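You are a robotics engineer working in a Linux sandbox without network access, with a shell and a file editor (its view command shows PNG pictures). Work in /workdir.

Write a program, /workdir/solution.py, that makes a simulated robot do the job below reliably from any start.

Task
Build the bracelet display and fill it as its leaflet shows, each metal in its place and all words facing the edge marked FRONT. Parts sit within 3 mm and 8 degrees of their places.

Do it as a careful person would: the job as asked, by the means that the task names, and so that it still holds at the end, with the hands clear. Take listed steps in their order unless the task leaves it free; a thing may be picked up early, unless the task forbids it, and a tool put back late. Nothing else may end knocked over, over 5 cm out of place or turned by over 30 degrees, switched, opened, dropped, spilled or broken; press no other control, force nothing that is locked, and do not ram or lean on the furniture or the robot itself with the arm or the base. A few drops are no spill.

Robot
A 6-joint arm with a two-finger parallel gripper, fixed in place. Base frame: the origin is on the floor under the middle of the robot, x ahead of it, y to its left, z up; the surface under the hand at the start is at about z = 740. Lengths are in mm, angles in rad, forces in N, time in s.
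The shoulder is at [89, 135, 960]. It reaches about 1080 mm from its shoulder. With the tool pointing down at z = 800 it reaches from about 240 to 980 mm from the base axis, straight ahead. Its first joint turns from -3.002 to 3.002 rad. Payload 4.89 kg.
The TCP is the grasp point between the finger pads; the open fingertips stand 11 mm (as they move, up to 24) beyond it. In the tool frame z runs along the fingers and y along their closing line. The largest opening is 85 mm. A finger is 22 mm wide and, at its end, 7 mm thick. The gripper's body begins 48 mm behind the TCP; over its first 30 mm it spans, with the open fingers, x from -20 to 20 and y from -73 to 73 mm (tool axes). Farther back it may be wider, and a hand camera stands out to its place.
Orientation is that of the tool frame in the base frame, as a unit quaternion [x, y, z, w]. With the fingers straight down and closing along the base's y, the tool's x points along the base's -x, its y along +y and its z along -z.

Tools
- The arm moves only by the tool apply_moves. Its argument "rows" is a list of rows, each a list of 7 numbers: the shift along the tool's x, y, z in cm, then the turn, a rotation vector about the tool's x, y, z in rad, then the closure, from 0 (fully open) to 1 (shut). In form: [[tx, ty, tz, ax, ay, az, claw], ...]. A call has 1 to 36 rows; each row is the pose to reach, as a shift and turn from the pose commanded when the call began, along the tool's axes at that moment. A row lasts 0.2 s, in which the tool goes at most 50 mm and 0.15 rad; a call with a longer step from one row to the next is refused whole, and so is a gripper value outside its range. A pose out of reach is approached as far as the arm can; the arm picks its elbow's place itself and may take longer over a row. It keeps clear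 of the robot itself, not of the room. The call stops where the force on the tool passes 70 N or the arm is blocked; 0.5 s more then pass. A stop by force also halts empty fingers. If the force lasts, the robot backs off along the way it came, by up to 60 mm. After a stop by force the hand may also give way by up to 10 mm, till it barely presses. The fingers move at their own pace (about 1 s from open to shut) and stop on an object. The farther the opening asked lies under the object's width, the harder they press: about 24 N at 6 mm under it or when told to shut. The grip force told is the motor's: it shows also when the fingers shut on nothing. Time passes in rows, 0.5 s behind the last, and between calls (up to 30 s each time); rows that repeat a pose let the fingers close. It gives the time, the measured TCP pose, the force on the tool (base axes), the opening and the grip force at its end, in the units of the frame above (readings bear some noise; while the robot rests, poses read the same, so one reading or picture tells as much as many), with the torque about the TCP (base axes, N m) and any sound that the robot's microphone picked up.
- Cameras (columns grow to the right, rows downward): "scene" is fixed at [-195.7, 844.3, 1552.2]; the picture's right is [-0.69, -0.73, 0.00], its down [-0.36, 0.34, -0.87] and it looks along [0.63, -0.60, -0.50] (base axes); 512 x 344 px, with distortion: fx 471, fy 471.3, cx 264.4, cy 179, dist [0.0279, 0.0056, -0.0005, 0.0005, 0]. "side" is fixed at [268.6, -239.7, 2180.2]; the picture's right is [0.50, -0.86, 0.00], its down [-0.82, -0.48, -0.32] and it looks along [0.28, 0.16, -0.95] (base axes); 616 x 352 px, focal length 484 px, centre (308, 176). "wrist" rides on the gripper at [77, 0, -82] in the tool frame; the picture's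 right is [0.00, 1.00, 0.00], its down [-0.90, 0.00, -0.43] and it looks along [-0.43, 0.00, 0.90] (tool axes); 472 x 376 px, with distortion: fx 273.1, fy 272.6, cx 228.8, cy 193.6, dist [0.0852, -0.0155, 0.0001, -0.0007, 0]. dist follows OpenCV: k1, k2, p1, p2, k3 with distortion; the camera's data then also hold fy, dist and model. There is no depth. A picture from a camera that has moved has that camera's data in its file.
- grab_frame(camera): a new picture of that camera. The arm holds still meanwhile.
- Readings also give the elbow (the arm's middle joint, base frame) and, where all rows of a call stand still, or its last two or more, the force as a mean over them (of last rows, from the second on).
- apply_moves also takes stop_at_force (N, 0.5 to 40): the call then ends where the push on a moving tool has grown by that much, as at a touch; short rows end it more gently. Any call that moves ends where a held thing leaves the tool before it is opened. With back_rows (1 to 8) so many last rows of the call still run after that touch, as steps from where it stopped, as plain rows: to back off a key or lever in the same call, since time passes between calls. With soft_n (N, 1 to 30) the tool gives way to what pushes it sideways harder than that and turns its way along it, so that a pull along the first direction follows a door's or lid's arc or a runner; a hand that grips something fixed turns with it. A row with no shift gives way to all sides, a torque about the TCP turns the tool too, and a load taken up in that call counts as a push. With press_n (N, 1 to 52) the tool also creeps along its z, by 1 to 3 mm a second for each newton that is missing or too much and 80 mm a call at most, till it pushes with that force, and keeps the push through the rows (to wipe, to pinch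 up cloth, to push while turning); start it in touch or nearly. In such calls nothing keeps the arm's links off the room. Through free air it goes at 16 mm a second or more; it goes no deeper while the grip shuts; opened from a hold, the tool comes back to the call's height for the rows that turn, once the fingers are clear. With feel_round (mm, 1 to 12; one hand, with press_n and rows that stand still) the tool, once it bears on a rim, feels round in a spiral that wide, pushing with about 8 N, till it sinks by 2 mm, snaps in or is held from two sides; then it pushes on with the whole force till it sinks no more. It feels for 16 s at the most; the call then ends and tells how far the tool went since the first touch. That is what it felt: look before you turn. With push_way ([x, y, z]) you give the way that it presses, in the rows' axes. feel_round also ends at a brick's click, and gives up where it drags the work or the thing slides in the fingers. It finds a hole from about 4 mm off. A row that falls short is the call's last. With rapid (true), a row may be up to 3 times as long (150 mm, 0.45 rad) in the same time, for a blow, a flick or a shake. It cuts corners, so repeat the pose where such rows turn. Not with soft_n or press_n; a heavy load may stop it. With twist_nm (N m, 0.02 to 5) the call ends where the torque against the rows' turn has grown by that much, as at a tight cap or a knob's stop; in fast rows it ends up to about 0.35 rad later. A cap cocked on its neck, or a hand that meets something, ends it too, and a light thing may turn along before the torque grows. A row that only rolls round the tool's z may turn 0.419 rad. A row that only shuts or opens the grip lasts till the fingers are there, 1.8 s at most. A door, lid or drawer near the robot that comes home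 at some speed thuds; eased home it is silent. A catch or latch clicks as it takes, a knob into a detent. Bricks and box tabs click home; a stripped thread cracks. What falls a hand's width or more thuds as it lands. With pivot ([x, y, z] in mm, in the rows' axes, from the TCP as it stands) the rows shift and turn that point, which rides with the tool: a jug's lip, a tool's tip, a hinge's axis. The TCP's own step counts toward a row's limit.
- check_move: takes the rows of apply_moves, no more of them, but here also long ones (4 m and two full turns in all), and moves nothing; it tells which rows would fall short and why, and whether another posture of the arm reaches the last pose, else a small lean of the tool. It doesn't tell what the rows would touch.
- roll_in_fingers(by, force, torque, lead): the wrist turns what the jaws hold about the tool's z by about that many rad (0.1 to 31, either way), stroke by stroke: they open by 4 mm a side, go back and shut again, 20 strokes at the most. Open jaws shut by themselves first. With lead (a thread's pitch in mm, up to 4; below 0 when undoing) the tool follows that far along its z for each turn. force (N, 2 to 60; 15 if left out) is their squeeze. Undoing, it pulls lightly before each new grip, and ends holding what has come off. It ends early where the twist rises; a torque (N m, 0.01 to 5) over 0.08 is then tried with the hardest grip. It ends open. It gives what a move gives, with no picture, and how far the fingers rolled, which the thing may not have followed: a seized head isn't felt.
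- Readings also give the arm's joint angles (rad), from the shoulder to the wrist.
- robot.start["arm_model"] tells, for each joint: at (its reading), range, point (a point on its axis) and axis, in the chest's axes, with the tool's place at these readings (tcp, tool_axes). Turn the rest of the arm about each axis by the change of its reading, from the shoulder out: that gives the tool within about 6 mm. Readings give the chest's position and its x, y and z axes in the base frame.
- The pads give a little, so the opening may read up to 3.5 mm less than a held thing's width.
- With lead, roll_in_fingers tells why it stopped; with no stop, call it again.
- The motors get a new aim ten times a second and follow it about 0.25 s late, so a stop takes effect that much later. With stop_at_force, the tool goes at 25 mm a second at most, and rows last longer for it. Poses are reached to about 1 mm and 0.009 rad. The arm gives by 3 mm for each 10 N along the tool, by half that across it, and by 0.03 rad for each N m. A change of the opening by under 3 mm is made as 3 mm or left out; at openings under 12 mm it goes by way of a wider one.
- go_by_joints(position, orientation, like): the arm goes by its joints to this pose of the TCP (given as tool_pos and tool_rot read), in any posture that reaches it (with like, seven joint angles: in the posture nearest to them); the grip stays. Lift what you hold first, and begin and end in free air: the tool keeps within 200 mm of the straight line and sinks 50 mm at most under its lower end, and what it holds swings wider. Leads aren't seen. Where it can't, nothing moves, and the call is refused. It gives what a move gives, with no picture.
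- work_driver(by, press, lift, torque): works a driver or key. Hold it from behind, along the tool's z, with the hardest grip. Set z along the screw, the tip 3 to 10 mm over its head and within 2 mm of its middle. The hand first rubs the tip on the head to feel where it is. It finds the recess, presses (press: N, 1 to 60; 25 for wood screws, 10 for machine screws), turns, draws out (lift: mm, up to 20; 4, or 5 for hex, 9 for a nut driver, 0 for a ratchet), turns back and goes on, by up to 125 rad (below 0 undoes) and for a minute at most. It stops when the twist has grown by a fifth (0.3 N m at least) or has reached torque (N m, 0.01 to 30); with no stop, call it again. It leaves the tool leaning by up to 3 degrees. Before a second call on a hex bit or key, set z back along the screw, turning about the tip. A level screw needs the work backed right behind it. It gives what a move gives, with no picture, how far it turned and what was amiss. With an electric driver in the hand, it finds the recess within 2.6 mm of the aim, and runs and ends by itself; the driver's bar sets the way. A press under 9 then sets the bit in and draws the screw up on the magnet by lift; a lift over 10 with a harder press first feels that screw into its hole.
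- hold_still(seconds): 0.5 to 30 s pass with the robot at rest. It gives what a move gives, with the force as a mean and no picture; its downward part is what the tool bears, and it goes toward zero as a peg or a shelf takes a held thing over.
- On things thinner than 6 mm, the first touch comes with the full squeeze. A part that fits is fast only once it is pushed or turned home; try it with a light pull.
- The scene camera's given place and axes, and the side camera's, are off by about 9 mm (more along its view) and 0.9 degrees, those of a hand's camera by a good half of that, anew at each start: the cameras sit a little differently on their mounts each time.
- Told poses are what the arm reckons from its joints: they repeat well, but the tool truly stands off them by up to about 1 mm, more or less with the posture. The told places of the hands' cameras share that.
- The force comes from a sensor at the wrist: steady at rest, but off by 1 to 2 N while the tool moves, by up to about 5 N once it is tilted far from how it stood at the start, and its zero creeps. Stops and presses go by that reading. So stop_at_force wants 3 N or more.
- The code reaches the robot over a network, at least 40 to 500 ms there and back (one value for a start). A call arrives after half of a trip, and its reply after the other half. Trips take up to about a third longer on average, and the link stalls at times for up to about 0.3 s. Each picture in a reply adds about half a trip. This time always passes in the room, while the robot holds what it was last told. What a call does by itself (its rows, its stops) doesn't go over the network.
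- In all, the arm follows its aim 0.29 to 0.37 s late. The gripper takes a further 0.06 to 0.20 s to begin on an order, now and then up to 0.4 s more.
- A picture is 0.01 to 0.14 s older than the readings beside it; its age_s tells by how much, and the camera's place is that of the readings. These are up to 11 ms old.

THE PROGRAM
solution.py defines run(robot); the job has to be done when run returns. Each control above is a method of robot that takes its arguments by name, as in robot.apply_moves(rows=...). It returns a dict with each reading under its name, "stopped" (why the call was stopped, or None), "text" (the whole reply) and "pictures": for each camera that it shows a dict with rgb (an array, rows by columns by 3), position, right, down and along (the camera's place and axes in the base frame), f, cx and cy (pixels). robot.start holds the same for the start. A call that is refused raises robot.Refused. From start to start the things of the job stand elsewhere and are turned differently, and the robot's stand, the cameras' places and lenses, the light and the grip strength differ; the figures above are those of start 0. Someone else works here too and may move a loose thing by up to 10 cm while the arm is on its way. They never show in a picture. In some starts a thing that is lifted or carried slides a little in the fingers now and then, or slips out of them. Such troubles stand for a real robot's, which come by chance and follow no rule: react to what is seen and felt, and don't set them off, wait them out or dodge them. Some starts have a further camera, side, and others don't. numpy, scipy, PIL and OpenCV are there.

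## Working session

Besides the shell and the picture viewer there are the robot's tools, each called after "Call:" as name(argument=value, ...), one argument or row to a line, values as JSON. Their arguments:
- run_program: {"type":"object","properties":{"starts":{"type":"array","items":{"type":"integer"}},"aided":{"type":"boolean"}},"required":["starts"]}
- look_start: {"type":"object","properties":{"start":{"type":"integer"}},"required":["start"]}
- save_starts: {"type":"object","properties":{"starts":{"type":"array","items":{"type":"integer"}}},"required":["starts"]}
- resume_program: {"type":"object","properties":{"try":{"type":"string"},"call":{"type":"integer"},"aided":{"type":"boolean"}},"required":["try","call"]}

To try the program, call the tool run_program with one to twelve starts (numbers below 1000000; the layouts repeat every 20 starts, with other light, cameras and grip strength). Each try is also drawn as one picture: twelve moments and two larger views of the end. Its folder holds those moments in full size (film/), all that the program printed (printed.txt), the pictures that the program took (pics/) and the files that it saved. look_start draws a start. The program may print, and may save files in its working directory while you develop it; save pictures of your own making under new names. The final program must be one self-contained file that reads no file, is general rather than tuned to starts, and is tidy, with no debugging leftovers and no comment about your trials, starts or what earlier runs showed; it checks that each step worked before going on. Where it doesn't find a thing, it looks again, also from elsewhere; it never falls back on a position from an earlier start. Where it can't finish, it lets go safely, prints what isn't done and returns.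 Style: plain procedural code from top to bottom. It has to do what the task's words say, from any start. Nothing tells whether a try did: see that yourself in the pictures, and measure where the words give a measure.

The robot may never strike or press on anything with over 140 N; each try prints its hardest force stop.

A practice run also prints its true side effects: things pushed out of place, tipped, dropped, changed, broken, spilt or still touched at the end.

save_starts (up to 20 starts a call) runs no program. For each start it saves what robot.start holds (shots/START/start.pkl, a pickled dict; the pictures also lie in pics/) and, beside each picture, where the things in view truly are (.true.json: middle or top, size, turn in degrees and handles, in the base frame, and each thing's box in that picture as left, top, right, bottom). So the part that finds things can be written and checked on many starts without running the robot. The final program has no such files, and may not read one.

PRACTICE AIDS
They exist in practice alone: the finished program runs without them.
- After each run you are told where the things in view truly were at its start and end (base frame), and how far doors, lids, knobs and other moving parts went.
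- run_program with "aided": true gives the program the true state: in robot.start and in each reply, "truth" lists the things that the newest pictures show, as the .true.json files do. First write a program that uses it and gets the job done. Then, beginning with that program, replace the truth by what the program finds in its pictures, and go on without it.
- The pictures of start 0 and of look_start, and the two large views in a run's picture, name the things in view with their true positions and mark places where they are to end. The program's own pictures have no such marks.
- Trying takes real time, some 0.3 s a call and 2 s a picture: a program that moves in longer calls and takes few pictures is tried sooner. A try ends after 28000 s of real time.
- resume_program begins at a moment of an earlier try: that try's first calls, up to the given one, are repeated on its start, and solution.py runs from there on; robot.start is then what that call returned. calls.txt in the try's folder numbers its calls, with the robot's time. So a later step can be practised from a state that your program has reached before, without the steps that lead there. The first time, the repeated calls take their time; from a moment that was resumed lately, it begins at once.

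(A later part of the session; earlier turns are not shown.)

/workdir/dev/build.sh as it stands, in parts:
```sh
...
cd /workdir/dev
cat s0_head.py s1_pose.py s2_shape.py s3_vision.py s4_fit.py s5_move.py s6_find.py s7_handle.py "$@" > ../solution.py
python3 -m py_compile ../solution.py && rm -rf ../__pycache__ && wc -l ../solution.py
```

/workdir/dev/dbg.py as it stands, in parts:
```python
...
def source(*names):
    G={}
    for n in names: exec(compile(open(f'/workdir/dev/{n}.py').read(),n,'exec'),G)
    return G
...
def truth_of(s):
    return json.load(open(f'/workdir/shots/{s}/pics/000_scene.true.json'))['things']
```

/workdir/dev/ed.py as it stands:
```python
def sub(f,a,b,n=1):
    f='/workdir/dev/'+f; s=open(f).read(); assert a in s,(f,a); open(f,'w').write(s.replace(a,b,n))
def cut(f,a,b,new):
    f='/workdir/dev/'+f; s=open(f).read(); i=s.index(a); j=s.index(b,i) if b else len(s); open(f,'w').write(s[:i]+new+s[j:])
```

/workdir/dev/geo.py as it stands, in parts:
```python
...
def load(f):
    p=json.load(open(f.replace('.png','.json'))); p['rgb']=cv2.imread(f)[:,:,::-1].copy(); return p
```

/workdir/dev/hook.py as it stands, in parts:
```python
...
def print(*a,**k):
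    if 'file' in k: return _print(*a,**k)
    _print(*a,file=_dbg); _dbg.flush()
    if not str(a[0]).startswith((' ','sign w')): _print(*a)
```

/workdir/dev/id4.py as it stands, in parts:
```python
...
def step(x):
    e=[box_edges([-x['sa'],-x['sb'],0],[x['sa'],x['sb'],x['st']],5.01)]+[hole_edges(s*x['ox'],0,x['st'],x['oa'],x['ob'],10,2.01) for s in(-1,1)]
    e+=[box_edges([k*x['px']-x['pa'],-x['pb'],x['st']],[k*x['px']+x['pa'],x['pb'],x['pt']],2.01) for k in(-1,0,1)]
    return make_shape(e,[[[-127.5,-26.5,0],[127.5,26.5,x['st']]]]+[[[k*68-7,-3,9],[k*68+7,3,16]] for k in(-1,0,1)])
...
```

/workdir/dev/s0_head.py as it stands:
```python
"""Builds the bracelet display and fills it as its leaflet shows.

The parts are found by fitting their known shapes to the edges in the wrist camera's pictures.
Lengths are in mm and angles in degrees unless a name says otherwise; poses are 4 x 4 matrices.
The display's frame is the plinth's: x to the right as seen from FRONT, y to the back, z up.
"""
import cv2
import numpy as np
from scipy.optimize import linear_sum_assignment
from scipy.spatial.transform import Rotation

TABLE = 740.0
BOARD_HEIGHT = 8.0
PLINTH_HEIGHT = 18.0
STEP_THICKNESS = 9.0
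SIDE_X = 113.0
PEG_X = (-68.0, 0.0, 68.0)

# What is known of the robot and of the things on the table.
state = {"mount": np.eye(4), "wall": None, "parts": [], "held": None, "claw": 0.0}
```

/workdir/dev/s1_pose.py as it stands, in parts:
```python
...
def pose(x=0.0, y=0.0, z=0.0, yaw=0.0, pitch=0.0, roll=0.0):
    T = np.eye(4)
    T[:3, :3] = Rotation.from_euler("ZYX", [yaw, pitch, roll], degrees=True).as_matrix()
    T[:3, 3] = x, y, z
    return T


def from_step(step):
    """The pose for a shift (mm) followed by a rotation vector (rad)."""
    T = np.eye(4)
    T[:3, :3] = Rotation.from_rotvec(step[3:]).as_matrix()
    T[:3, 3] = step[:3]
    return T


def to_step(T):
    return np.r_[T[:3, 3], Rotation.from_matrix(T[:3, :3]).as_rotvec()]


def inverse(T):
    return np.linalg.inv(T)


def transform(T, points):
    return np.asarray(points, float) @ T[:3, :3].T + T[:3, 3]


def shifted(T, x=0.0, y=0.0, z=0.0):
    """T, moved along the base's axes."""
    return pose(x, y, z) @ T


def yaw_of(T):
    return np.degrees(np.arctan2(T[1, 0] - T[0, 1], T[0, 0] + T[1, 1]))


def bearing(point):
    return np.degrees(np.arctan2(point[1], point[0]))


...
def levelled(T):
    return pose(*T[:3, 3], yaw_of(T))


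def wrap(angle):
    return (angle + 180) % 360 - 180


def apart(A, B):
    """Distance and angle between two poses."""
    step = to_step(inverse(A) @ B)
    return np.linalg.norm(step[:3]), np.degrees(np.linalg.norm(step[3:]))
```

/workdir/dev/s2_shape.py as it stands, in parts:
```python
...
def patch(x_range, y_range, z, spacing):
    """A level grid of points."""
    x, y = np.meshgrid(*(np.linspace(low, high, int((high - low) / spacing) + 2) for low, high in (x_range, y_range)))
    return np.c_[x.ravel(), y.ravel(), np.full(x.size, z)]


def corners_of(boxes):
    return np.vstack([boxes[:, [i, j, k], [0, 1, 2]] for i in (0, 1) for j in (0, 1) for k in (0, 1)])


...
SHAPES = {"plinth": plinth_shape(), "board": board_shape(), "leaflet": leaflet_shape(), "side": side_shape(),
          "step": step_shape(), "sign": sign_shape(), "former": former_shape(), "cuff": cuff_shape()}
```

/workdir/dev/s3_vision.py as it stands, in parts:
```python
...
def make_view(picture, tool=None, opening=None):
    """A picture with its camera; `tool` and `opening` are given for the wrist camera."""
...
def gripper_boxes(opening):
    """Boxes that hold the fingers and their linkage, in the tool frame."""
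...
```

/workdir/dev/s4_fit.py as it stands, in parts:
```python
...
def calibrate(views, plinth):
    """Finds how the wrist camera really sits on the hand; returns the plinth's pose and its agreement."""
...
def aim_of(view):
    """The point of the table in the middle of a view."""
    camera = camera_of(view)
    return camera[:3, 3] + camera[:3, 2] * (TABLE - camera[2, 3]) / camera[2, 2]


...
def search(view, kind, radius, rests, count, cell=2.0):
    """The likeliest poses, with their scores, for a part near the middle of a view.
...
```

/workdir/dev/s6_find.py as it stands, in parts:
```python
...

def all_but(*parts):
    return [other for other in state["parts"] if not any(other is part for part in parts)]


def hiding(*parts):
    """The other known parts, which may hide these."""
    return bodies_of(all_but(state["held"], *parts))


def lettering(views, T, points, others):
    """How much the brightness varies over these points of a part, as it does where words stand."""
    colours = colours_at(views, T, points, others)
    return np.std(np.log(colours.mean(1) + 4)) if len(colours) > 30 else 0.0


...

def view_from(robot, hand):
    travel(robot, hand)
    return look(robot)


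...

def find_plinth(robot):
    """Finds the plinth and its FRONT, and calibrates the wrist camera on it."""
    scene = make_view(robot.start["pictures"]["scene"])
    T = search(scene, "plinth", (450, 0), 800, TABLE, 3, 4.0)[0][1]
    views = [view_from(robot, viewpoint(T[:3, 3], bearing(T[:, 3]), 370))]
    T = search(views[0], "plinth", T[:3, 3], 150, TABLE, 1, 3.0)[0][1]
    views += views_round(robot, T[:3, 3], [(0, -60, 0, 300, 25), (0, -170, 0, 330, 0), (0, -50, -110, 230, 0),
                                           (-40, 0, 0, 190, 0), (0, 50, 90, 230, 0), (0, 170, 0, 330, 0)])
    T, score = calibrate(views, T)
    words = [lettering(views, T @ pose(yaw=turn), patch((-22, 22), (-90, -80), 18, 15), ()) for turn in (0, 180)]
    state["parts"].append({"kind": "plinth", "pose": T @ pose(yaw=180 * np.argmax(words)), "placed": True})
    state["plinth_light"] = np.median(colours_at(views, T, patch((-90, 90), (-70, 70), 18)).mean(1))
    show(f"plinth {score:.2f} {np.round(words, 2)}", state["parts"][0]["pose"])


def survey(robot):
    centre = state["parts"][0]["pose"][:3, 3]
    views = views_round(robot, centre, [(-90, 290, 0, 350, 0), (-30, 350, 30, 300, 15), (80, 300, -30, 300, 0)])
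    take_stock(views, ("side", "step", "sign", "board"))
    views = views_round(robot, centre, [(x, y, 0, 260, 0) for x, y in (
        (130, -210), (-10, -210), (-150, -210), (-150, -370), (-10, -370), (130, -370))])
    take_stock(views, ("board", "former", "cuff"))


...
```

View /workdir/pics/a.png

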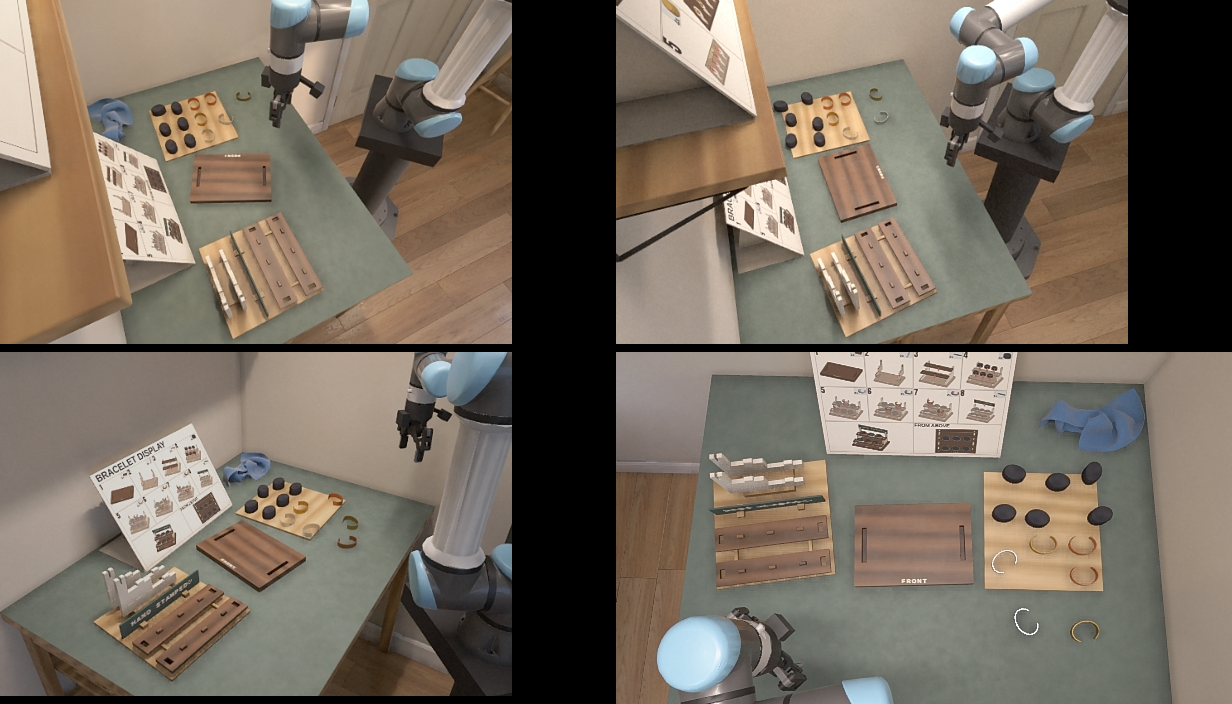

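```bash
cd /workdir/dev && cat > s5_move.py <<'EOF'


# ---------------------------------------------------------------- the arm's reach
# The hand frame is the tool frame turned upright: z up, y along the closing line, the camera at -x.

UPRIGHT = np.diag([-1.0, 1.0, -1.0, 1.0])
CAMERA_IN_HAND = np.array([-77.0, 0.0, 80.0])
SHOULDER = np.array([60.0, 0.0, 960.0])
ROLL_LIMIT = 168.0


def arm_of(hand):
    """The wrist's centre, the level axes of the arm's plane, and the way from the forearm to the wrist."""
    wrist = transform(hand, [0, 0, 242])
    x, y, _ = wrist - SHOULDER
    angle = np.arctan2(y, x) - np.arcsin(min(133 / np.hypot(x, y), 1))
    out, left = np.array([np.cos(angle), np.sin(angle), 0]), np.array([-np.sin(angle), np.cos(angle), 0])
    link = np.cross(left, hand[:3, 2])
    return wrist, out, left, link / np.linalg.norm(link)


def roll_of(hand):
    """How far the last joint is from the middle of its range."""
    link = arm_of(hand)[3]
    return -np.degrees(np.arctan2(link @ hand[:3, 1], link @ hand[:3, 0]))


def stretch(hand):
    """How far the pose lies beyond the arm's reach; below zero it is within."""
    wrist, out, _, link = arm_of(hand)
    way = wrist - 100 * link - SHOULDER
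    return np.hypot(way @ out, way[2]) - 812


def hand_boxes(opening):
    """Boxes that hold the gripper and its camera, in the hand frame."""
    fingers = np.sort(gripper_boxes(opening) * [-1, 1, -1], axis=1)
    return np.concatenate([fingers, [[[-42, -45, 78], [42, 45, 200]], [[-102, -28, 62], [0, 28, 200]]]])


def wall_room(hand, opening):
    """The distance from the hand, the wrist and the forearm to the wall."""
    if state["wall"] is None:
        return np.inf
    wrist, _, left, link = arm_of(hand)
    back = inverse(state["wall"])
    joints = transform(back, [wrist, wrist - 100 * link, wrist - 100 * link - 127 * left])
    return min(joints[:, 1].min() - 58, transform(back @ hand, corners_of(hand_boxes(opening)))[:, 1].min())


def within_reach(hand):
    """The pose itself, or the nearest one that the arm can take and that keeps off the wall."""
    roll = roll_of(hand)
    hand = hand @ pose(yaw=np.clip(roll, -ROLL_LIMIT, ROLL_LIMIT) - roll)
    while wall_room(hand, state["opening"]) < 20:
        hand = shifted(hand, *(4 * state["wall"][:3, 1]))
    while stretch(hand) > 0:
        hand = shifted(hand, *(-4 * arm_of(hand)[1]))
    return hand


def between(start, end, share):
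    """A pose on the straight way, turned so that the last joint stays in its range."""
    leans = [to_step(inverse(levelled(T)) @ T) for T in (start, end)]
    lean = from_step(leans[0] + share * (leans[1] - leans[0]))
    place = start[:3, 3] + share * (end[:3, 3] - start[:3, 3])
    about = roll_of(end) - roll_of(start) + wrap(bearing(arm_of(end)[1]) - bearing(arm_of(start)[1]))
    turn = about + wrap(yaw_of(end) - yaw_of(start) - about)
    return pose(*place, yaw_of(start) + share * turn) @ lean


# ---------------------------------------------------------------- keeping clear

def all_but(*parts):
    return [other for other in state["parts"] if not any(other is part for part in parts)]


def obstacles(*left_out):
    """Points on everything known that stands on the table."""
    clouds = [transform(part["pose"], SHAPES[part["kind"]]["points"]) for part in all_but(state["held"], *left_out)]
    return np.vstack([np.zeros((1, 3)), *clouds])


def room_round(T, boxes, points, upward=1.0):
    """How far the boxes at pose T, and the space over them, are from the points and the table.

    Distances up and down count `upward` times.
    """
    local = transform(inverse(T), points)
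    corners = corners_of(boxes)
    near = ((local > corners.min(0) - 50) & (local < corners.max(0) + [50, 50, np.inf])).all(1)
    local = local[near][:, None, :]
    outside = np.maximum((boxes[:, 0] - local) * [1, 1, upward], (local - boxes[:, 1]) * [1, 1, 0]).clip(0)
    over_table = upward * (transform(T, corners)[:, 2].min() - TABLE)
    return min(np.linalg.norm(outside, axis=-1).min(initial=50.0), over_table)


def clearance(hand, points):
    """How much room the hand and what it holds have at a pose."""
    room = room_round(hand, hand_boxes(state["opening"]), points)
    if state["held"]:
        frame = levelled(hand)
        held = transform(inverse(frame) @ hand @ state["in_hand"], SHAPES[state["held"]["kind"]]["points"])
        room = min(room, room_round(frame, np.array([[held.min(0), held.max(0)]]), points))
    return room


def lift_needed(hand, room, points):
    """How far a pose has to be raised to have this much room."""
    low, high = 0.0, 0.0 if clearance(hand, points) >= room else max(TABLE + 390 - hand[2, 3], 0)
    while high - low > 3:
        middle = (low + high) / 2
        low, high = (low, middle) if clearance(shifted(hand, z=middle), points) >= room else (middle, high)
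    return high


def raised(hand, room):
    hand = within_reach(hand)
    return within_reach(shifted(hand, z=lift_needed(hand, room, obstacles())))


# ---------------------------------------------------------------- moving

def note(reply):
    """Keeps the readings of a reply."""
    tool = np.eye(4)
    tool[:3, :3] = Rotation.from_quat(reply["tool_rot"]).as_matrix()
    tool[:3, 3] = reply["tool_pos"]
    state.update(hand=tool @ UPRIGHT, opening=reply["grip_width"], stopped=reply["stopped"])


def send(robot, poses, **options):
    """Drives the hand through these poses, one row each; tells whether nothing stopped it."""
    back = inverse(state["hand"] @ UPRIGHT)
    steps = [to_step(back @ T @ UPRIGHT) for T in poses]
    rows = [[*map(float, step[:3] / 10), *map(float, step[3:]), state["claw"]] for step in steps]
    note(robot.apply_moves(rows=rows, **options))
    part = state["held"]
    if part:
        part["pose"] = state["hand"] @ state["in_hand"]
        if state["opening"] < 0.6 * state["width"] or "left the tool" in str(state["stopped"]):
            print(f"The {part['kind']} slipped out of the fingers.")
            part["fallen"], state["held"] = True, None
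            return False
    return not state["stopped"]


def rows_between(start, end, pace):
    """How many rows the way between two poses takes at full pace."""
    return max(apart(start, end)[0] / pace, 8 * apart(start, between(start, end, 1 / 8))[1] / 7.0, 0.01)


def follow(robot, path, pace):
    """Moves the hand along a path, starting and ending gently; tells whether nothing stopped it."""
    path = [state["hand"], *path]
    marks = np.cumsum([0, *(rows_between(start, end, pace) for start, end in zip(path, path[1:]))])
    count = int(np.ceil(1.6 * marks[-1]))
    shares = 0.5 - 0.5 * np.cos(np.pi * np.arange(1, count + 1) / count)
    places = np.interp(shares * marks[-1], marks, np.arange(len(path))).clip(0, len(path) - 1.000001)
    poses = [between(path[int(place)], path[int(place) + 1], place % 1) for place in places]
    return all(send(robot, poses[first:first + 36]) for first in range(0, count, 36))


def move(robot, goal, pace=30.0):
    return follow(robot, [goal], pace)


def settle(robot, goal):
    """Brings the hand to a pose as closely as the arm allows."""
    for _ in range(3):
        if not move(robot, goal, 15.0):
            return False
        miss = to_step(inverse(goal) @ state["hand"])
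        if np.hypot(miss[0], miss[1]) < 0.3 and np.abs(miss[3:]).max() < 0.003:
            break
    return True


def creep(robot, goal, stride, force):
    """Moves in short rows until the goal or a touch; tells whether it got there untouched."""
    start = state["hand"]
    count = int(np.clip(np.ceil(apart(start, goal)[0] / stride), 1, 36))
    return send(robot, [between(start, goal, (i + 1) / count) for i in range(count)], stop_at_force=force)


def travel(robot, goal):
    """Takes the hand to a pose, over whatever stands in the way but no higher than that asks for."""
    start, points = state["hand"], obstacles()
    shares = np.linspace(0, 1, int(rows_between(start, goal, 20.0)) + 2)
    room = 20.0 if len(shares) > 8 else min(20.0, clearance(start, points) - 1, clearance(goal, points) - 1)
    path = [within_reach(between(start, goal, share)) for share in shares]
    needs = np.array([T[2, 3] + lift_needed(T, room, points) for T in path])
    steps = np.abs(np.arange(len(path))[:, None] - np.arange(len(path)))
    heights = (needs - 20.0 * (steps - 1).clip(0)).max(1) if len(path) > 8 else np.full(len(path), needs.max())
    heights = np.minimum(np.maximum.accumulate(heights), np.maximum.accumulate(heights[::-1])[::-1])
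    path = [within_reach(shifted(T, z=height - T[2, 3])) for T, height in zip(path, heights)]
    if max(apart(T, between(start, goal, share))[0] for T, share in zip(path, shares)) < 1:
        return move(robot, goal)
    return move(robot, path[0]) and follow(robot, path[1:], 35.0) and move(robot, goal)


def grip(robot, opening):
    state["claw"] = float(np.clip(1 - opening / 85.3, 0, 1))
    send(robot, [state["hand"]])


# ---------------------------------------------------------------- looking

def look(robot):
    """A new view from the wrist camera."""
    view = make_view(robot.grab_frame(camera="wrist")["pictures"]["wrist"], np.eye(4), state["opening"])
    view["tool"] = view["told"] @ state["tool_in_camera"]
    state["hand"] = view["tool"] @ UPRIGHT
    if state["held"]:
        view["held"] = [(SHAPES[state["held"]["kind"]], state["hand"] @ state["in_hand"])]
    return view


def view_from(robot, hand):
    travel(robot, hand)
    return look(robot)


def viewpoint(target, yaw, distance, lean):
    """The hand pose from which the camera has a point in clear view at this distance."""
    hand = pose(yaw=yaw, pitch=-lean)
    sight = hand[:3, :3] @ pose(pitch=-14)[:3, :3] @ [0, 0, -distance]
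    return raised(shifted(hand, *(target - sight - transform(hand, CAMERA_IN_HAND))), 40)


def views_round(robot, centre, spots):
    """Views of spots round a point, each as (away from the robot, to its left, turn, distance, lean)."""
    frame = pose(*centre[:2], max(centre[2], TABLE + PLINTH_HEIGHT), bearing(centre))
    return [view_from(robot, viewpoint(transform(frame, [x, y, 0]), yaw_of(frame) + turn, distance, lean))
            for x, y, turn, distance, lean in spots]
EOF
cat > x_surv.py <<'EOF'

def show(*a): pass
def run(robot):
    note(robot.start)
    first = make_view(robot.start["pictures"]["wrist"], state["hand"] @ UPRIGHT, 85)
    state["tool_in_camera"] = inverse(first["told"]) @ first["tool"]
    find_plinth(robot)
    c = state["parts"][0]["pose"][:3, 3]
    views_round(robot, c, [(20, 0, 0, 400, 10), (-20, -280, -10, 440, 0), (0, -300, -60, 400, 0)])
EOF
python3 - <<'EOF'
from ed import *
cut('s6_find.py','def all_but','def hiding','')
cut('s6_find.py','def view_from','def survey','''def find_plinth(robot):
    """Finds the plinth and its FRONT, and calibrates the wrist camera on it."""
    scene = make_view(robot.start["pictures"]["scene"])
    T = search(scene, "plinth", 700, [np.eye(4)], 3, 4.0)[0][1]
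    views = views_round(robot, T[:3, 3], [(0, 0, 0, 370, 0)])
    T = search(views[0], "plinth", 250, [np.eye(4)], 1, 3.0)[0][1]
    views += views_round(robot, T[:3, 3], [(0, -60, 0, 300, 25), (0, -170, 0, 330, 0), (0, -50, -110, 230, 0),
                                           (-40, 0, 0, 190, 0), (0, 50, 90, 230, 0), (0, 170, 0, 330, 0)])
    T, score = calibrate(views, T)
    words = [lettering(views, T @ pose(yaw=turn), patch((-22, 22), (-90, -80), 18, 1.5), ()) for turn in (0, 180)]
    state["parts"].append({"kind": "plinth", "pose": T @ pose(yaw=180 * np.argmax(words)), "placed": True})
    print(f"plinth {score:.2f} {np.round(words, 2)}", np.round(T[:3, 3]))


''')
EOF
cat s0_head.py s1_pose.py s2_shape.py s3_vision.py s4_fit.py s5_move.py s6_find.py x_surv.py hook.py > ../solution.py
cat > t_pl.py <<'EOF'
from dbg import *
import time
G=source('s0_head','s1_pose','s2_shape','s3_vision','s4_fit'); globals().update({k:v for k,v in G.items() if not k.startswith('__')})
for s in range(20):
    S=pickle.load(open(f'../shots/{s}/start.pkl','rb')); v=make_view(S['pictures']['scene']); t0=time.time()
    pl=[t for t in truth_of(s) if 'plinth' in t['name']][0]['centre']
    F=search(v,'plinth',700,[np.eye(4)],3,4.0)
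    print(s,np.round(aim_of(v)[:2]-pl[:2]),[(round(float(a),2),round(np.linalg.norm(T[:2,3]-pl[:2]))) for a,T in F],round(time.time()-t0,1))
EOF
python3 t_pl.py
```

```text
0 [ 164. -108.] [(0.69, 10), (0.44, 332), (0.42, 57)] 0.5
1 [55. 24.] [(0.66, 8), (0.43, 25), (0.42, 377)] 0.5
2 [-3. 20.] [(0.56, 46), (0.44, 34), (0.42, 238)] 0.5
3 [-101.  -43.] [(0.63, 7), (0.48, 317), (0.47, 361)] 0.5
4 [171.  74.] [(0.77, 6), (0.42, 74), (0.41, 89)] 0.6
5 [107.  44.] [(0.67, 22), (0.46, 416), (0.42, 339)] 0.5
6 [ 94. -46.] [(0.61, 22), (0.43, 350), (0.42, 49)] 0.5
7 [51. 59.] [(0.65, 21), (0.45, 329), (0.43, 420)] 0.5
8 [ 63. -25.] [(0.67, 29), (0.43, 67), (0.42, 269)] 0.5
9 [43. 37.] [(0.6, 17), (0.44, 326), (0.42, 393)] 0.5
10 [-72. -55.] [(0.67, 5), (0.44, 36), (0.4, 318)] 0.5
11 [66. 41.] [(0.58, 50), (0.42, 518), (0.42, 374)] 0.5
12 [106.  25.] [(0.63, 39), (0.44, 62), (0.42, 418)] 0.5
13 [133.  -9.] [(0.68, 34), (0.44, 38), (0.4, 5)] 0.5
14 [ 58. -15.] [(0.65, 26), (0.43, 272), (0.42, 279)] 0.5
15 [ 63. -24.] [(0.71, 10), (0.45, 50), (0.43, 308)] 0.5
16 [ 47. -48.] [(0.6, 7), (0.41, 61), (0.41, 290)] 0.5
17 [111. -53.] [(0.73, 14), (0.4, 462), (0.4, 240)] 0.5
18 [ -45. -112.] [(0.79, 23), (0.48, 37), (0.4, 420)] 0.6
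19 [105.  26.] [(0.63, 18), (0.43, 605), (0.42, 344)] 0.6
```

Call:
run_program(
  starts=[0,1,2,3,4,5,6,7,8,9],
)

```text
start 0: the program ran to its end; ended at 60 s after 40 calls; force stops 0; side effects: none; picture: runs/013_start0/film.png
truly, at the start (base frame, mm): display plinth middle [667.0, -17.0, 749.0], turned -169.0 degrees; stepped side middle [758.0, 305.0, 815.0], turned -8.0 degrees; cuff former middle [715.0, -235.0, 761.0], turned -90.0 degrees; aluminium wide cuff middle [573.0, -235.0, 755.0], turned -90.0 degrees; stepped side middle [799.0, 299.0, 815.0], turned -8.0 degrees; cuff former middle [715.0, -325.0, 761.0], turned -90.0 degrees; brass wide cuff middle [563.0, -359.0, 755.0], turned -123.0 degrees; cuff former middle [720.0, -432.0, 761.0], turned 9.0 degrees; cuff former middle [813.0, -447.0, 761.0], turned -25.0 degrees; display step middle [647.0, 319.0, 766.0], turned -98.0 degrees; cuff former middle [785.0, -235.0, 761.0], turned -90.0 degrees; copper wide cuff middle [643.0, -415.0, 755.0], turned -90.0 degrees; display step middle [567.0, 330.0, 766.0], turned -98.0 degrees; cuff former middle [785.0, -325.0, 761.0], turned -90.0 degrees; aluminium wide cuff middle [643.0, -235.0, 755.0], turned -90.0 degrees; brass wide cuff middle [643.0, -325.0, 755.0], turned -90.0 degrees
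truly, at the end (base frame, mm): display plinth middle [667.0, -17.0, 749.0], turned -169.0 degrees; stepped side middle [758.0, 305.0, 815.0], turned -8.0 degrees; cuff former middle [715.0, -235.0, 761.0], turned -90.0 degrees; aluminium wide cuff middle [573.0, -235.0, 755.0], turned -90.0 degrees; stepped side middle [799.0, 299.0, 815.0], turned -8.0 degrees; cuff former middle [715.0, -325.0, 761.0], turned -90.0 degrees; brass wide cuff middle [563.0, -359.0, 755.0], turned -123.0 degrees; cuff former middle [720.0, -432.0, 761.0], turned 9.0 degrees; cuff former middle [813.0, -447.0, 761.0], turned -25.0 degrees; display step middle [647.0, 319.0, 766.0], turned -98.0 degrees; cuff former middle [785.0, -235.0, 761.0], turned -90.0 degrees; copper wide cuff middle [643.0, -415.0, 755.0], turned -90.0 degrees; display step middle [567.0, 330.0, 766.0], turned -98.0 degrees; cuff former middle [785.0, -325.0, 761.0], turned -90.0 degrees; aluminium wide cuff middle [643.0, -235.0, 755.0], turned -90.0 degrees; brass wide cuff middle [643.0, -325.0, 755.0], turned -90.0 degrees
plinth 0.73 [0.27 0.8 ] [667. -17. 740.]
cpu 3

start 1: the program ran to its end; ended at 80 s after 40 calls; force stops 0; side effects: none; picture: runs/013_start1/film.png
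truly, at the start (base frame, mm): display plinth middle [478.0, 462.0, 749.0], turned -41.0 degrees; stepped side middle [302.0, 773.0, 815.0], turned 45.0 degrees; cuff former middle [672.0, 339.0, 761.0], turned -45.0 degrees; aluminium wide cuff middle [444.0, 242.0, 747.0], turned -13.0 degrees; stepped side middle [332.0, 802.0, 815.0], turned 45.0 degrees; cuff former middle [735.0, 276.0, 761.0], turned -45.0 degrees; brass wide cuff middle [558.0, 221.0, 755.0], turned 122.0 degrees; cuff former middle [818.0, 241.0, 761.0], turned -68.0 degrees; cuff former middle [914.0, 269.0, 758.0], turned 55.0 degrees; display step middle [223.0, 694.0, 766.0], turned -45.0 degrees; cuff former middle [703.0, 403.0, 761.0], turned 24.0 degrees; copper wide cuff middle [630.0, 4.0, 747.0], turned -53.0 degrees; display step middle [166.0, 637.0, 766.0], turned -45.0 degrees; cuff former middle [785.0, 171.0, 761.0], turned 123.0 degrees; aluminium wide cuff middle [601.0, 316.0, 755.0], turned -126.0 degrees; brass wide cuff middle [660.0, 166.0, 755.0], turned 80.0 degrees
truly, at the end (base frame, mm): display plinth middle [478.0, 462.0, 749.0], turned -41.0 degrees; stepped side middle [302.0, 773.0, 815.0], turned 45.0 degrees; cuff former middle [672.0, 339.0, 761.0], turned -45.0 degrees; aluminium wide cuff middle [444.0, 242.0, 747.0], turned -13.0 degrees; stepped side middle [332.0, 802.0, 815.0], turned 45.0 degrees; cuff former middle [735.0, 276.0, 761.0], turned -45.0 degrees; brass wide cuff middle [558.0, 221.0, 755.0], turned 122.0 degrees; cuff former middle [818.0, 241.0, 761.0], turned -68.0 degrees; cuff former middle [914.0, 269.0, 758.0], turned 55.0 degrees; display step middle [223.0, 694.0, 766.0], turned -45.0 degrees; cuff former middle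 [703.0, 403.0, 761.0], turned 24.0 degrees; copper wide cuff middle [630.0, 4.0, 747.0], turned -53.0 degrees; display step middle [166.0, 637.0, 766.0], turned -45.0 degrees; cuff former middle [785.0, 171.0, 761.0], turned 123.0 degrees; aluminium wide cuff middle [601.0, 316.0, 755.0], turned -126.0 degrees; brass wide cuff middle [660.0, 166.0, 755.0], turned 80.0 degrees
plinth 0.73 [0.29 0.92] [478. 462. 740.]
cpu 3

start 2: the program ran to its end; ended at 69 s after 40 calls; force stops 0; side effects: none; picture: runs/013_start2/film.png
truly, at the start (base frame, mm): display plinth middle [680.0, -121.0, 749.0], turned 82.0 degrees; stepped side middle [761.0, 217.0, 815.0], turned -2.0 degrees; cuff former middle [715.0, -335.0, 761.0], turned -90.0 degrees; aluminium wide cuff middle [470.0, -321.0, 747.0], turned -10.0 degrees; stepped side middle [803.0, 216.0, 815.0], turned -2.0 degrees; cuff former middle [715.0, -425.0, 761.0], turned -90.0 degrees; brass wide cuff middle [558.0, -512.0, 755.0], turned -44.0 degrees; cuff former middle [715.0, -515.0, 761.0], turned -90.0 degrees; cuff former middle [785.0, -515.0, 761.0], turned -90.0 degrees; display step middle [649.0, 220.0, 766.0], turned -92.0 degrees; cuff former middle [816.0, -339.0, 761.0], turned 91.0 degrees; copper wide cuff middle [643.0, -515.0, 755.0], turned -90.0 degrees; display step middle [569.0, 223.0, 766.0], turned -92.0 degrees; cuff former middle [818.0, -435.0, 761.0], turned 23.0 degrees; aluminium wide cuff middle [621.0, -323.0, 755.0], turned -80.0 degrees; brass wide cuff middle [643.0, -425.0, 755.0], turned -90.0 degrees
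truly, at the end (base frame, mm): display plinth middle [680.0, -121.0, 749.0], turned 82.0 degrees; stepped side middle [761.0, 217.0, 815.0], turned -2.0 degrees; cuff former middle [715.0, -335.0, 761.0], turned -90.0 degrees; aluminium wide cuff middle [470.0, -321.0, 747.0], turned -10.0 degrees; stepped side middle [803.0, 216.0, 815.0], turned -2.0 degrees; cuff former middle [715.0, -425.0, 761.0], turned -90.0 degrees; brass wide cuff middle [558.0, -512.0, 755.0], turned -44.0 degrees; cuff former middle [715.0, -515.0, 761.0], turned -90.0 degrees; cuff former middle [785.0, -515.0, 761.0], turned -90.0 degrees; display step middle [649.0, 220.0, 766.0], turned -92.0 degrees; cuff former middle [816.0, -339.0, 761.0], turned 91.0 degrees; copper wide cuff middle [643.0, -515.0, 755.0], turned -90.0 degrees; display step middle [569.0, 223.0, 766.0], turned -92.0 degrees; cuff former middle [818.0, -435.0, 761.0], turned 23.0 degrees; aluminium wide cuff middle [621.0, -323.0, 755.0], turned -80.0 degrees; brass wide cuff middle [643.0, -425.0, 755.0], turned -90.0 degrees
plinth 0.44 [0.87 0.44] [ 667. -120.  740.]
cpu 4

start 3: the program ran to its end; ended at 70 s after 40 calls; force stops 0; side effects: none; picture: runs/013_start3/film.png
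truly, at the start (base frame, mm): display plinth middle [538.0, 424.0, 749.0], turned 21.0 degrees; stepped side middle [396.0, 748.0, 815.0], turned 46.0 degrees; cuff former middle [743.0, 336.0, 761.0], turned -46.0 degrees; aluminium wide cuff middle [664.0, 189.0, 755.0], turned -179.0 degrees; stepped side middle [425.0, 778.0, 815.0], turned 46.0 degrees; cuff former middle [806.0, 271.0, 761.0], turned -46.0 degrees; brass wide cuff middle [648.0, 40.0, 747.0], turned -158.0 degrees; cuff former middle [868.0, 206.0, 761.0], turned -46.0 degrees; cuff former middle [928.0, 242.0, 761.0], turned 47.0 degrees; display step middle [318.0, 667.0, 766.0], turned -44.0 degrees; cuff former middle [794.0, 384.0, 761.0], turned -46.0 degrees; copper wide cuff middle [816.0, 156.0, 755.0], turned -46.0 degrees; display step middle [262.0, 610.0, 766.0], turned -44.0 degrees; cuff former middle [856.0, 319.0, 761.0], turned -46.0 degrees; aluminium wide cuff middle [691.0, 286.0, 755.0], turned -46.0 degrees; brass wide cuff middle [754.0, 221.0, 755.0], turned -46.0 degrees
truly, at the end (base frame, mm): display plinth middle [538.0, 424.0, 749.0], turned 21.0 degrees; stepped side middle [396.0, 748.0, 815.0], turned 46.0 degrees; cuff former middle [743.0, 336.0, 761.0], turned -46.0 degrees; aluminium wide cuff middle [664.0, 189.0, 755.0], turned -179.0 degrees; stepped side middle [425.0, 778.0, 815.0], turned 46.0 degrees; cuff former middle [806.0, 271.0, 761.0], turned -46.0 degrees; brass wide cuff middle [648.0, 40.0, 747.0], turned -158.0 degrees; cuff former middle [868.0, 206.0, 761.0], turned -46.0 degrees; cuff former middle [928.0, 242.0, 761.0], turned 47.0 degrees; display step middle [318.0, 667.0, 766.0], turned -44.0 degrees; cuff former middle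 [794.0, 384.0, 761.0], turned -46.0 degrees; copper wide cuff middle [816.0, 156.0, 755.0], turned -46.0 degrees; display step middle [262.0, 610.0, 766.0], turned -44.0 degrees; cuff former middle [856.0, 319.0, 761.0], turned -46.0 degrees; aluminium wide cuff middle [691.0, 286.0, 755.0], turned -46.0 degrees; brass wide cuff middle [754.0, 221.0, 755.0], turned -46.0 degrees
plinth 0.77 [0.71 0.28] [539. 424. 740.]
cpu 4

start 4: the program ran to its end; ended at 66 s after 40 calls; force stops 0; side effects: none; picture: runs/013_start4/film.png
truly, at the start (base frame, mm): display plinth middle [422.0, 489.0, 749.0], turned -43.0 degrees; stepped side middle [282.0, 796.0, 815.0], turned 48.0 degrees; cuff former middle [665.0, 353.0, 761.0], turned -75.0 degrees; aluminium wide cuff middle [433.0, 256.0, 747.0], turned 96.0 degrees; stepped side middle [310.0, 828.0, 815.0], turned 48.0 degrees; cuff former middle [752.0, 264.0, 761.0], turned 171.0 degrees; brass wide cuff middle [539.0, 142.0, 747.0], turned -74.0 degrees; cuff former middle [798.0, 198.0, 758.0], turned -50.0 degrees; cuff former middle [828.0, 314.0, 761.0], turned 76.0 degrees; display step middle [207.0, 713.0, 766.0], turned -42.0 degrees; cuff former middle [686.0, 424.0, 761.0], turned -45.0 degrees; copper wide cuff middle [713.0, 196.0, 755.0], turned -45.0 degrees; display step middle [154.0, 654.0, 766.0], turned -42.0 degrees; cuff former middle [750.0, 360.0, 761.0], turned -45.0 degrees; aluminium wide cuff middle [586.0, 324.0, 755.0], turned -45.0 degrees; brass wide cuff middle [620.0, 236.0, 755.0], turned -145.0 degrees
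truly, at the end (base frame, mm): display plinth middle [422.0, 489.0, 749.0], turned -43.0 degrees; stepped side middle [282.0, 796.0, 815.0], turned 48.0 degrees; cuff former middle [665.0, 353.0, 761.0], turned -75.0 degrees; aluminium wide cuff middle [433.0, 256.0, 747.0], turned 96.0 degrees; stepped side middle [310.0, 828.0, 815.0], turned 48.0 degrees; cuff former middle [752.0, 264.0, 761.0], turned 171.0 degrees; brass wide cuff middle [539.0, 142.0, 747.0], turned -74.0 degrees; cuff former middle [798.0, 198.0, 758.0], turned -50.0 degrees; cuff former middle [828.0, 314.0, 761.0], turned 76.0 degrees; display step middle [207.0, 713.0, 766.0], turned -42.0 degrees; cuff former middle [686.0, 424.0, 761.0], turned -45.0 degrees; copper wide cuff middle [713.0, 196.0, 755.0], turned -45.0 degrees; display step middle [154.0, 654.0, 766.0], turned -42.0 degrees; cuff former middle [750.0, 360.0, 761.0], turned -45.0 degrees; aluminium wide cuff middle [586.0, 324.0, 755.0], turned -45.0 degrees; brass wide cuff middle [620.0, 236.0, 755.0], turned -145.0 degrees
plinth 0.78 [0.14 0.84] [423. 489. 740.]
cpu 4

start 5: the program ran to its end; ended at 62 s after 40 calls; force stops 0; side effects: none; picture: runs/013_start5/film.png
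truly, at the start (base frame, mm): display plinth middle [481.0, 475.0, 749.0], turned -43.0 degrees; stepped side middle [372.0, 776.0, 815.0], turned 45.0 degrees; cuff former middle [692.0, 400.0, 761.0], turned -168.0 degrees; aluminium wide cuff middle [575.0, 242.0, 753.0], turned -118.0 degrees; stepped side middle [402.0, 806.0, 815.0], turned 45.0 degrees; cuff former middle [771.0, 311.0, 761.0], turned -45.0 degrees; brass wide cuff middle [634.0, 172.0, 752.0], turned 74.0 degrees; cuff former middle [843.0, 236.0, 761.0], turned -39.0 degrees; cuff former middle [884.0, 297.0, 761.0], turned -45.0 degrees; display step middle [294.0, 696.0, 766.0], turned -45.0 degrees; cuff former middle [760.0, 447.0, 761.0], turned 27.0 degrees; copper wide cuff middle [783.0, 196.0, 755.0], turned -45.0 degrees; display step middle [237.0, 640.0, 766.0], turned -45.0 degrees; cuff former middle [820.0, 360.0, 761.0], turned -45.0 degrees; aluminium wide cuff middle [656.0, 324.0, 755.0], turned -45.0 degrees; brass wide cuff middle [720.0, 260.0, 755.0], turned -45.0 degrees
truly, at the end (base frame, mm): display plinth middle [481.0, 475.0, 749.0], turned -43.0 degrees; stepped side middle [372.0, 776.0, 815.0], turned 45.0 degrees; cuff former middle [692.0, 400.0, 761.0], turned -168.0 degrees; aluminium wide cuff middle [575.0, 242.0, 753.0], turned -118.0 degrees; stepped side middle [402.0, 806.0, 815.0], turned 45.0 degrees; cuff former middle [771.0, 311.0, 761.0], turned -45.0 degrees; brass wide cuff middle [634.0, 172.0, 752.0], turned 74.0 degrees; cuff former middle [843.0, 236.0, 761.0], turned -39.0 degrees; cuff former middle [884.0, 297.0, 761.0], turned -45.0 degrees; display step middle [294.0, 696.0, 766.0], turned -45.0 degrees; cuff former middle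 [760.0, 447.0, 761.0], turned 27.0 degrees; copper wide cuff middle [783.0, 196.0, 755.0], turned -45.0 degrees; display step middle [237.0, 640.0, 766.0], turned -45.0 degrees; cuff former middle [820.0, 360.0, 761.0], turned -45.0 degrees; aluminium wide cuff middle [656.0, 324.0, 755.0], turned -45.0 degrees; brass wide cuff middle [720.0, 260.0, 755.0], turned -45.0 degrees
plinth 0.74 [0.16 0.77] [482. 476. 740.]
cpu 4

start 6: the program ran to its end; ended at 63 s after 38 calls; force stops 0; side effects: none; picture: runs/013_start6/film.png
truly, at the start (base frame, mm): display plinth middle [664.0, -102.0, 749.0], turned 8.0 degrees; stepped side middle [759.0, 190.0, 815.0], turned -5.0 degrees; cuff former middle [715.0, -335.0, 761.0], turned -90.0 degrees; aluminium wide cuff middle [450.0, -318.0, 747.0], turned 34.0 degrees; stepped side middle [801.0, 186.0, 815.0], turned -5.0 degrees; cuff former middle [715.0, -425.0, 761.0], turned -90.0 degrees; brass wide cuff middle [572.0, -391.0, 755.0], turned 24.0 degrees; cuff former middle [715.0, -515.0, 761.0], turned -90.0 degrees; cuff former middle [785.0, -515.0, 761.0], turned -90.0 degrees; display step middle [647.0, 198.0, 766.0], turned -95.0 degrees; cuff former middle [798.0, -350.0, 761.0], turned 103.0 degrees; copper wide cuff middle [594.0, -530.0, 755.0], turned -80.0 degrees; display step middle [567.0, 205.0, 766.0], turned -95.0 degrees; cuff former middle [785.0, -425.0, 761.0], turned -90.0 degrees; aluminium wide cuff middle [642.0, -319.0, 755.0], turned 172.0 degrees; brass wide cuff middle [643.0, -425.0, 755.0], turned -90.0 degrees
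truly, at the end (base frame, mm): display plinth middle [664.0, -102.0, 749.0], turned 8.0 degrees; stepped side middle [759.0, 190.0, 815.0], turned -5.0 degrees; cuff former middle [715.0, -335.0, 761.0], turned -90.0 degrees; aluminium wide cuff middle [450.0, -318.0, 747.0], turned 34.0 degrees; stepped side middle [801.0, 186.0, 815.0], turned -5.0 degrees; cuff former middle [715.0, -425.0, 761.0], turned -90.0 degrees; brass wide cuff middle [572.0, -391.0, 755.0], turned 24.0 degrees; cuff former middle [715.0, -515.0, 761.0], turned -90.0 degrees; cuff former middle [785.0, -515.0, 761.0], turned -90.0 degrees; display step middle [647.0, 198.0, 766.0], turned -95.0 degrees; cuff former middle [798.0, -350.0, 761.0], turned 103.0 degrees; copper wide cuff middle [594.0, -530.0, 755.0], turned -80.0 degrees; display step middle [567.0, 205.0, 766.0], turned -95.0 degrees; cuff former middle [785.0, -425.0, 761.0], turned -90.0 degrees; aluminium wide cuff middle [642.0, -319.0, 755.0], turned 172.0 degrees; brass wide cuff middle [643.0, -425.0, 755.0], turned -90.0 degrees
plinth 0.78 [0.78 0.37] [ 664. -102.  740.]
cpu 4

start 7: the program ran to its end; ended at 64 s after 40 calls; force stops 0; side effects: none; picture: runs/013_start7/film.png
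truly, at the start (base frame, mm): display plinth middle [441.0, 469.0, 749.0], turned -44.0 degrees; stepped side middle [282.0, 790.0, 815.0], turned 44.0 degrees; cuff former middle [636.0, 375.0, 761.0], turned -45.0 degrees; aluminium wide cuff middle [464.0, 177.0, 747.0], turned 15.0 degrees; stepped side middle [312.0, 819.0, 815.0], turned 44.0 degrees; cuff former middle [700.0, 311.0, 761.0], turned -45.0 degrees; brass wide cuff middle [391.0, 256.0, 747.0], turned 22.0 degrees; cuff former middle [810.0, 213.0, 758.0], turned 93.0 degrees; cuff former middle [859.0, 315.0, 759.0], turned 86.0 degrees; display step middle [202.0, 712.0, 766.0], turned -46.0 degrees; cuff former middle [662.0, 483.0, 758.0], turned -79.0 degrees; copper wide cuff middle [713.0, 197.0, 755.0], turned -45.0 degrees; display step middle [144.0, 656.0, 766.0], turned -46.0 degrees; cuff former middle [783.0, 356.0, 761.0], turned -59.0 degrees; aluminium wide cuff middle [541.0, 280.0, 755.0], turned 176.0 degrees; brass wide cuff middle [649.0, 260.0, 755.0], turned -45.0 degrees
truly, at the end (base frame, mm): display plinth middle [441.0, 469.0, 749.0], turned -44.0 degrees; stepped side middle [282.0, 790.0, 815.0], turned 44.0 degrees; cuff former middle [636.0, 375.0, 761.0], turned -45.0 degrees; aluminium wide cuff middle [464.0, 177.0, 747.0], turned 15.0 degrees; stepped side middle [312.0, 819.0, 815.0], turned 44.0 degrees; cuff former middle [700.0, 311.0, 761.0], turned -45.0 degrees; brass wide cuff middle [391.0, 256.0, 747.0], turned 22.0 degrees; cuff former middle [810.0, 213.0, 758.0], turned 93.0 degrees; cuff former middle [859.0, 315.0, 759.0], turned 86.0 degrees; display step middle [202.0, 712.0, 766.0], turned -46.0 degrees; cuff former middle [662.0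, 483.0, 758.0], turned -79.0 degrees; copper wide cuff middle [713.0, 197.0, 755.0], turned -45.0 degrees; display step middle [144.0, 656.0, 766.0], turned -46.0 degrees; cuff former middle [783.0, 356.0, 761.0], turned -59.0 degrees; aluminium wide cuff middle [541.0, 280.0, 755.0], turned 176.0 degrees; brass wide cuff middle [649.0, 260.0, 755.0], turned -45.0 degrees
plinth 0.70 [0.11 0.81] [441. 469. 740.]
cpu 4

start 8: the program ran to its end; ended at 81 s after 40 calls; force stops 0; side effects: none; picture: runs/013_start8/film.png
truly, at the start (base frame, mm): display plinth middle [488.0, 460.0, 749.0], turned -45.0 degrees; stepped side middle [345.0, 727.0, 815.0], turned 43.0 degrees; cuff former middle [638.0, 344.0, 761.0], turned 171.0 degrees; aluminium wide cuff middle [568.0, 69.0, 747.0], turned -5.0 degrees; stepped side middle [376.0, 756.0, 815.0], turned 43.0 degrees; cuff former middle [734.0, 272.0, 761.0], turned -46.0 degrees; brass wide cuff middle [466.0, 175.0, 747.0], turned -158.0 degrees; cuff former middle [797.0, 208.0, 761.0], turned -46.0 degrees; cuff former middle [901.0, 230.0, 759.0], turned -176.0 degrees; display step middle [263.0, 651.0, 766.0], turned -47.0 degrees; cuff former middle [721.0, 385.0, 761.0], turned -46.0 degrees; copper wide cuff middle [772.0, 139.0, 755.0], turned -72.0 degrees; display step middle [204.0, 597.0, 766.0], turned -47.0 degrees; cuff former middle [818.0, 287.0, 761.0], turned -135.0 degrees; aluminium wide cuff middle [592.0, 249.0, 755.0], turned 10.0 degrees; brass wide cuff middle [642.0, 197.0, 755.0], turned -136.0 degrees
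truly, at the end (base frame, mm): display plinth middle [488.0, 460.0, 749.0], turned -45.0 degrees; stepped side middle [345.0, 727.0, 815.0], turned 43.0 degrees; cuff former middle [638.0, 344.0, 761.0], turned 171.0 degrees; aluminium wide cuff middle [568.0, 69.0, 747.0], turned -5.0 degrees; stepped side middle [376.0, 756.0, 815.0], turned 43.0 degrees; cuff former middle [734.0, 272.0, 761.0], turned -46.0 degrees; brass wide cuff middle [466.0, 175.0, 747.0], turned -158.0 degrees; cuff former middle [797.0, 208.0, 761.0], turned -46.0 degrees; cuff former middle [901.0, 230.0, 759.0], turned -176.0 degrees; display step middle [263.0, 651.0, 766.0], turned -47.0 degrees; cuff former middle [721.0, 385.0, 761.0], turned -46.0 degrees; copper wide cuff middle [772.0, 139.0, 755.0], turned -72.0 degrees; display step middle [204.0, 597.0, 766.0], turned -47.0 degrees; cuff former middle [818.0, 287.0, 761.0], turned -135.0 degrees; aluminium wide cuff middle [592.0, 249.0, 755.0], turned 10.0 degrees; brass wide cuff middle [642.0, 197.0, 755.0], turned -136.0 degrees
plinth 0.75 [0.2  0.86] [488. 460. 740.]
cpu 3

start 9: the program ran to its end; ended at 64 s after 40 calls; force stops 0; side effects: none; picture: runs/013_start9/film.png
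truly, at the start (base frame, mm): display plinth middle [522.0, 498.0, 749.0], turned -52.0 degrees; stepped side middle [354.0, 796.0, 815.0], turned 53.0 degrees; cuff former middle [707.0, 375.0, 761.0], turned -45.0 degrees; aluminium wide cuff middle [583.0, 145.0, 747.0], turned -103.0 degrees; stepped side middle [380.0, 829.0, 815.0], turned 53.0 degrees; cuff former middle [771.0, 311.0, 761.0], turned -45.0 degrees; brass wide cuff middle [670.0, 211.0, 755.0], turned -45.0 degrees; cuff former middle [849.0, 232.0, 761.0], turned -112.0 degrees; cuff former middle [943.0, 305.0, 758.0], turned 132.0 degrees; display step middle [286.0, 707.0, 766.0], turned -37.0 degrees; cuff former middle [757.0, 424.0, 761.0], turned -45.0 degrees; copper wide cuff middle [783.0, 196.0, 755.0], turned -45.0 degrees; display step middle [238.0, 643.0, 766.0], turned -37.0 degrees; cuff former middle [855.0, 354.0, 761.0], turned -105.0 degrees; aluminium wide cuff middle [656.0, 324.0, 755.0], turned -45.0 degrees; brass wide cuff middle [720.0, 260.0, 755.0], turned -45.0 degrees
truly, at the end (base frame, mm): display plinth middle [522.0, 498.0, 749.0], turned -52.0 degrees; stepped side middle [354.0, 796.0, 815.0], turned 53.0 degrees; cuff former middle [707.0, 375.0, 761.0], turned -45.0 degrees; aluminium wide cuff middle [583.0, 145.0, 747.0], turned -103.0 degrees; stepped side middle [380.0, 829.0, 815.0], turned 53.0 degrees; cuff former middle [771.0, 311.0, 761.0], turned -45.0 degrees; brass wide cuff middle [670.0, 211.0, 755.0], turned -45.0 degrees; cuff former middle [849.0, 232.0, 761.0], turned -112.0 degrees; cuff former middle [943.0, 305.0, 758.0], turned 132.0 degrees; display step middle [286.0, 707.0, 766.0], turned -37.0 degrees; cuff former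 middle [757.0, 424.0, 761.0], turned -45.0 degrees; copper wide cuff middle [783.0, 196.0, 755.0], turned -45.0 degrees; display step middle [238.0, 643.0, 766.0], turned -37.0 degrees; cuff former middle [855.0, 354.0, 761.0], turned -105.0 degrees; aluminium wide cuff middle [656.0, 324.0, 755.0], turned -45.0 degrees; brass wide cuff middle [720.0, 260.0, 755.0], turned -45.0 degrees
plinth 0.76 [0.24 0.79] [522. 498. 740.]
cpu 4
```

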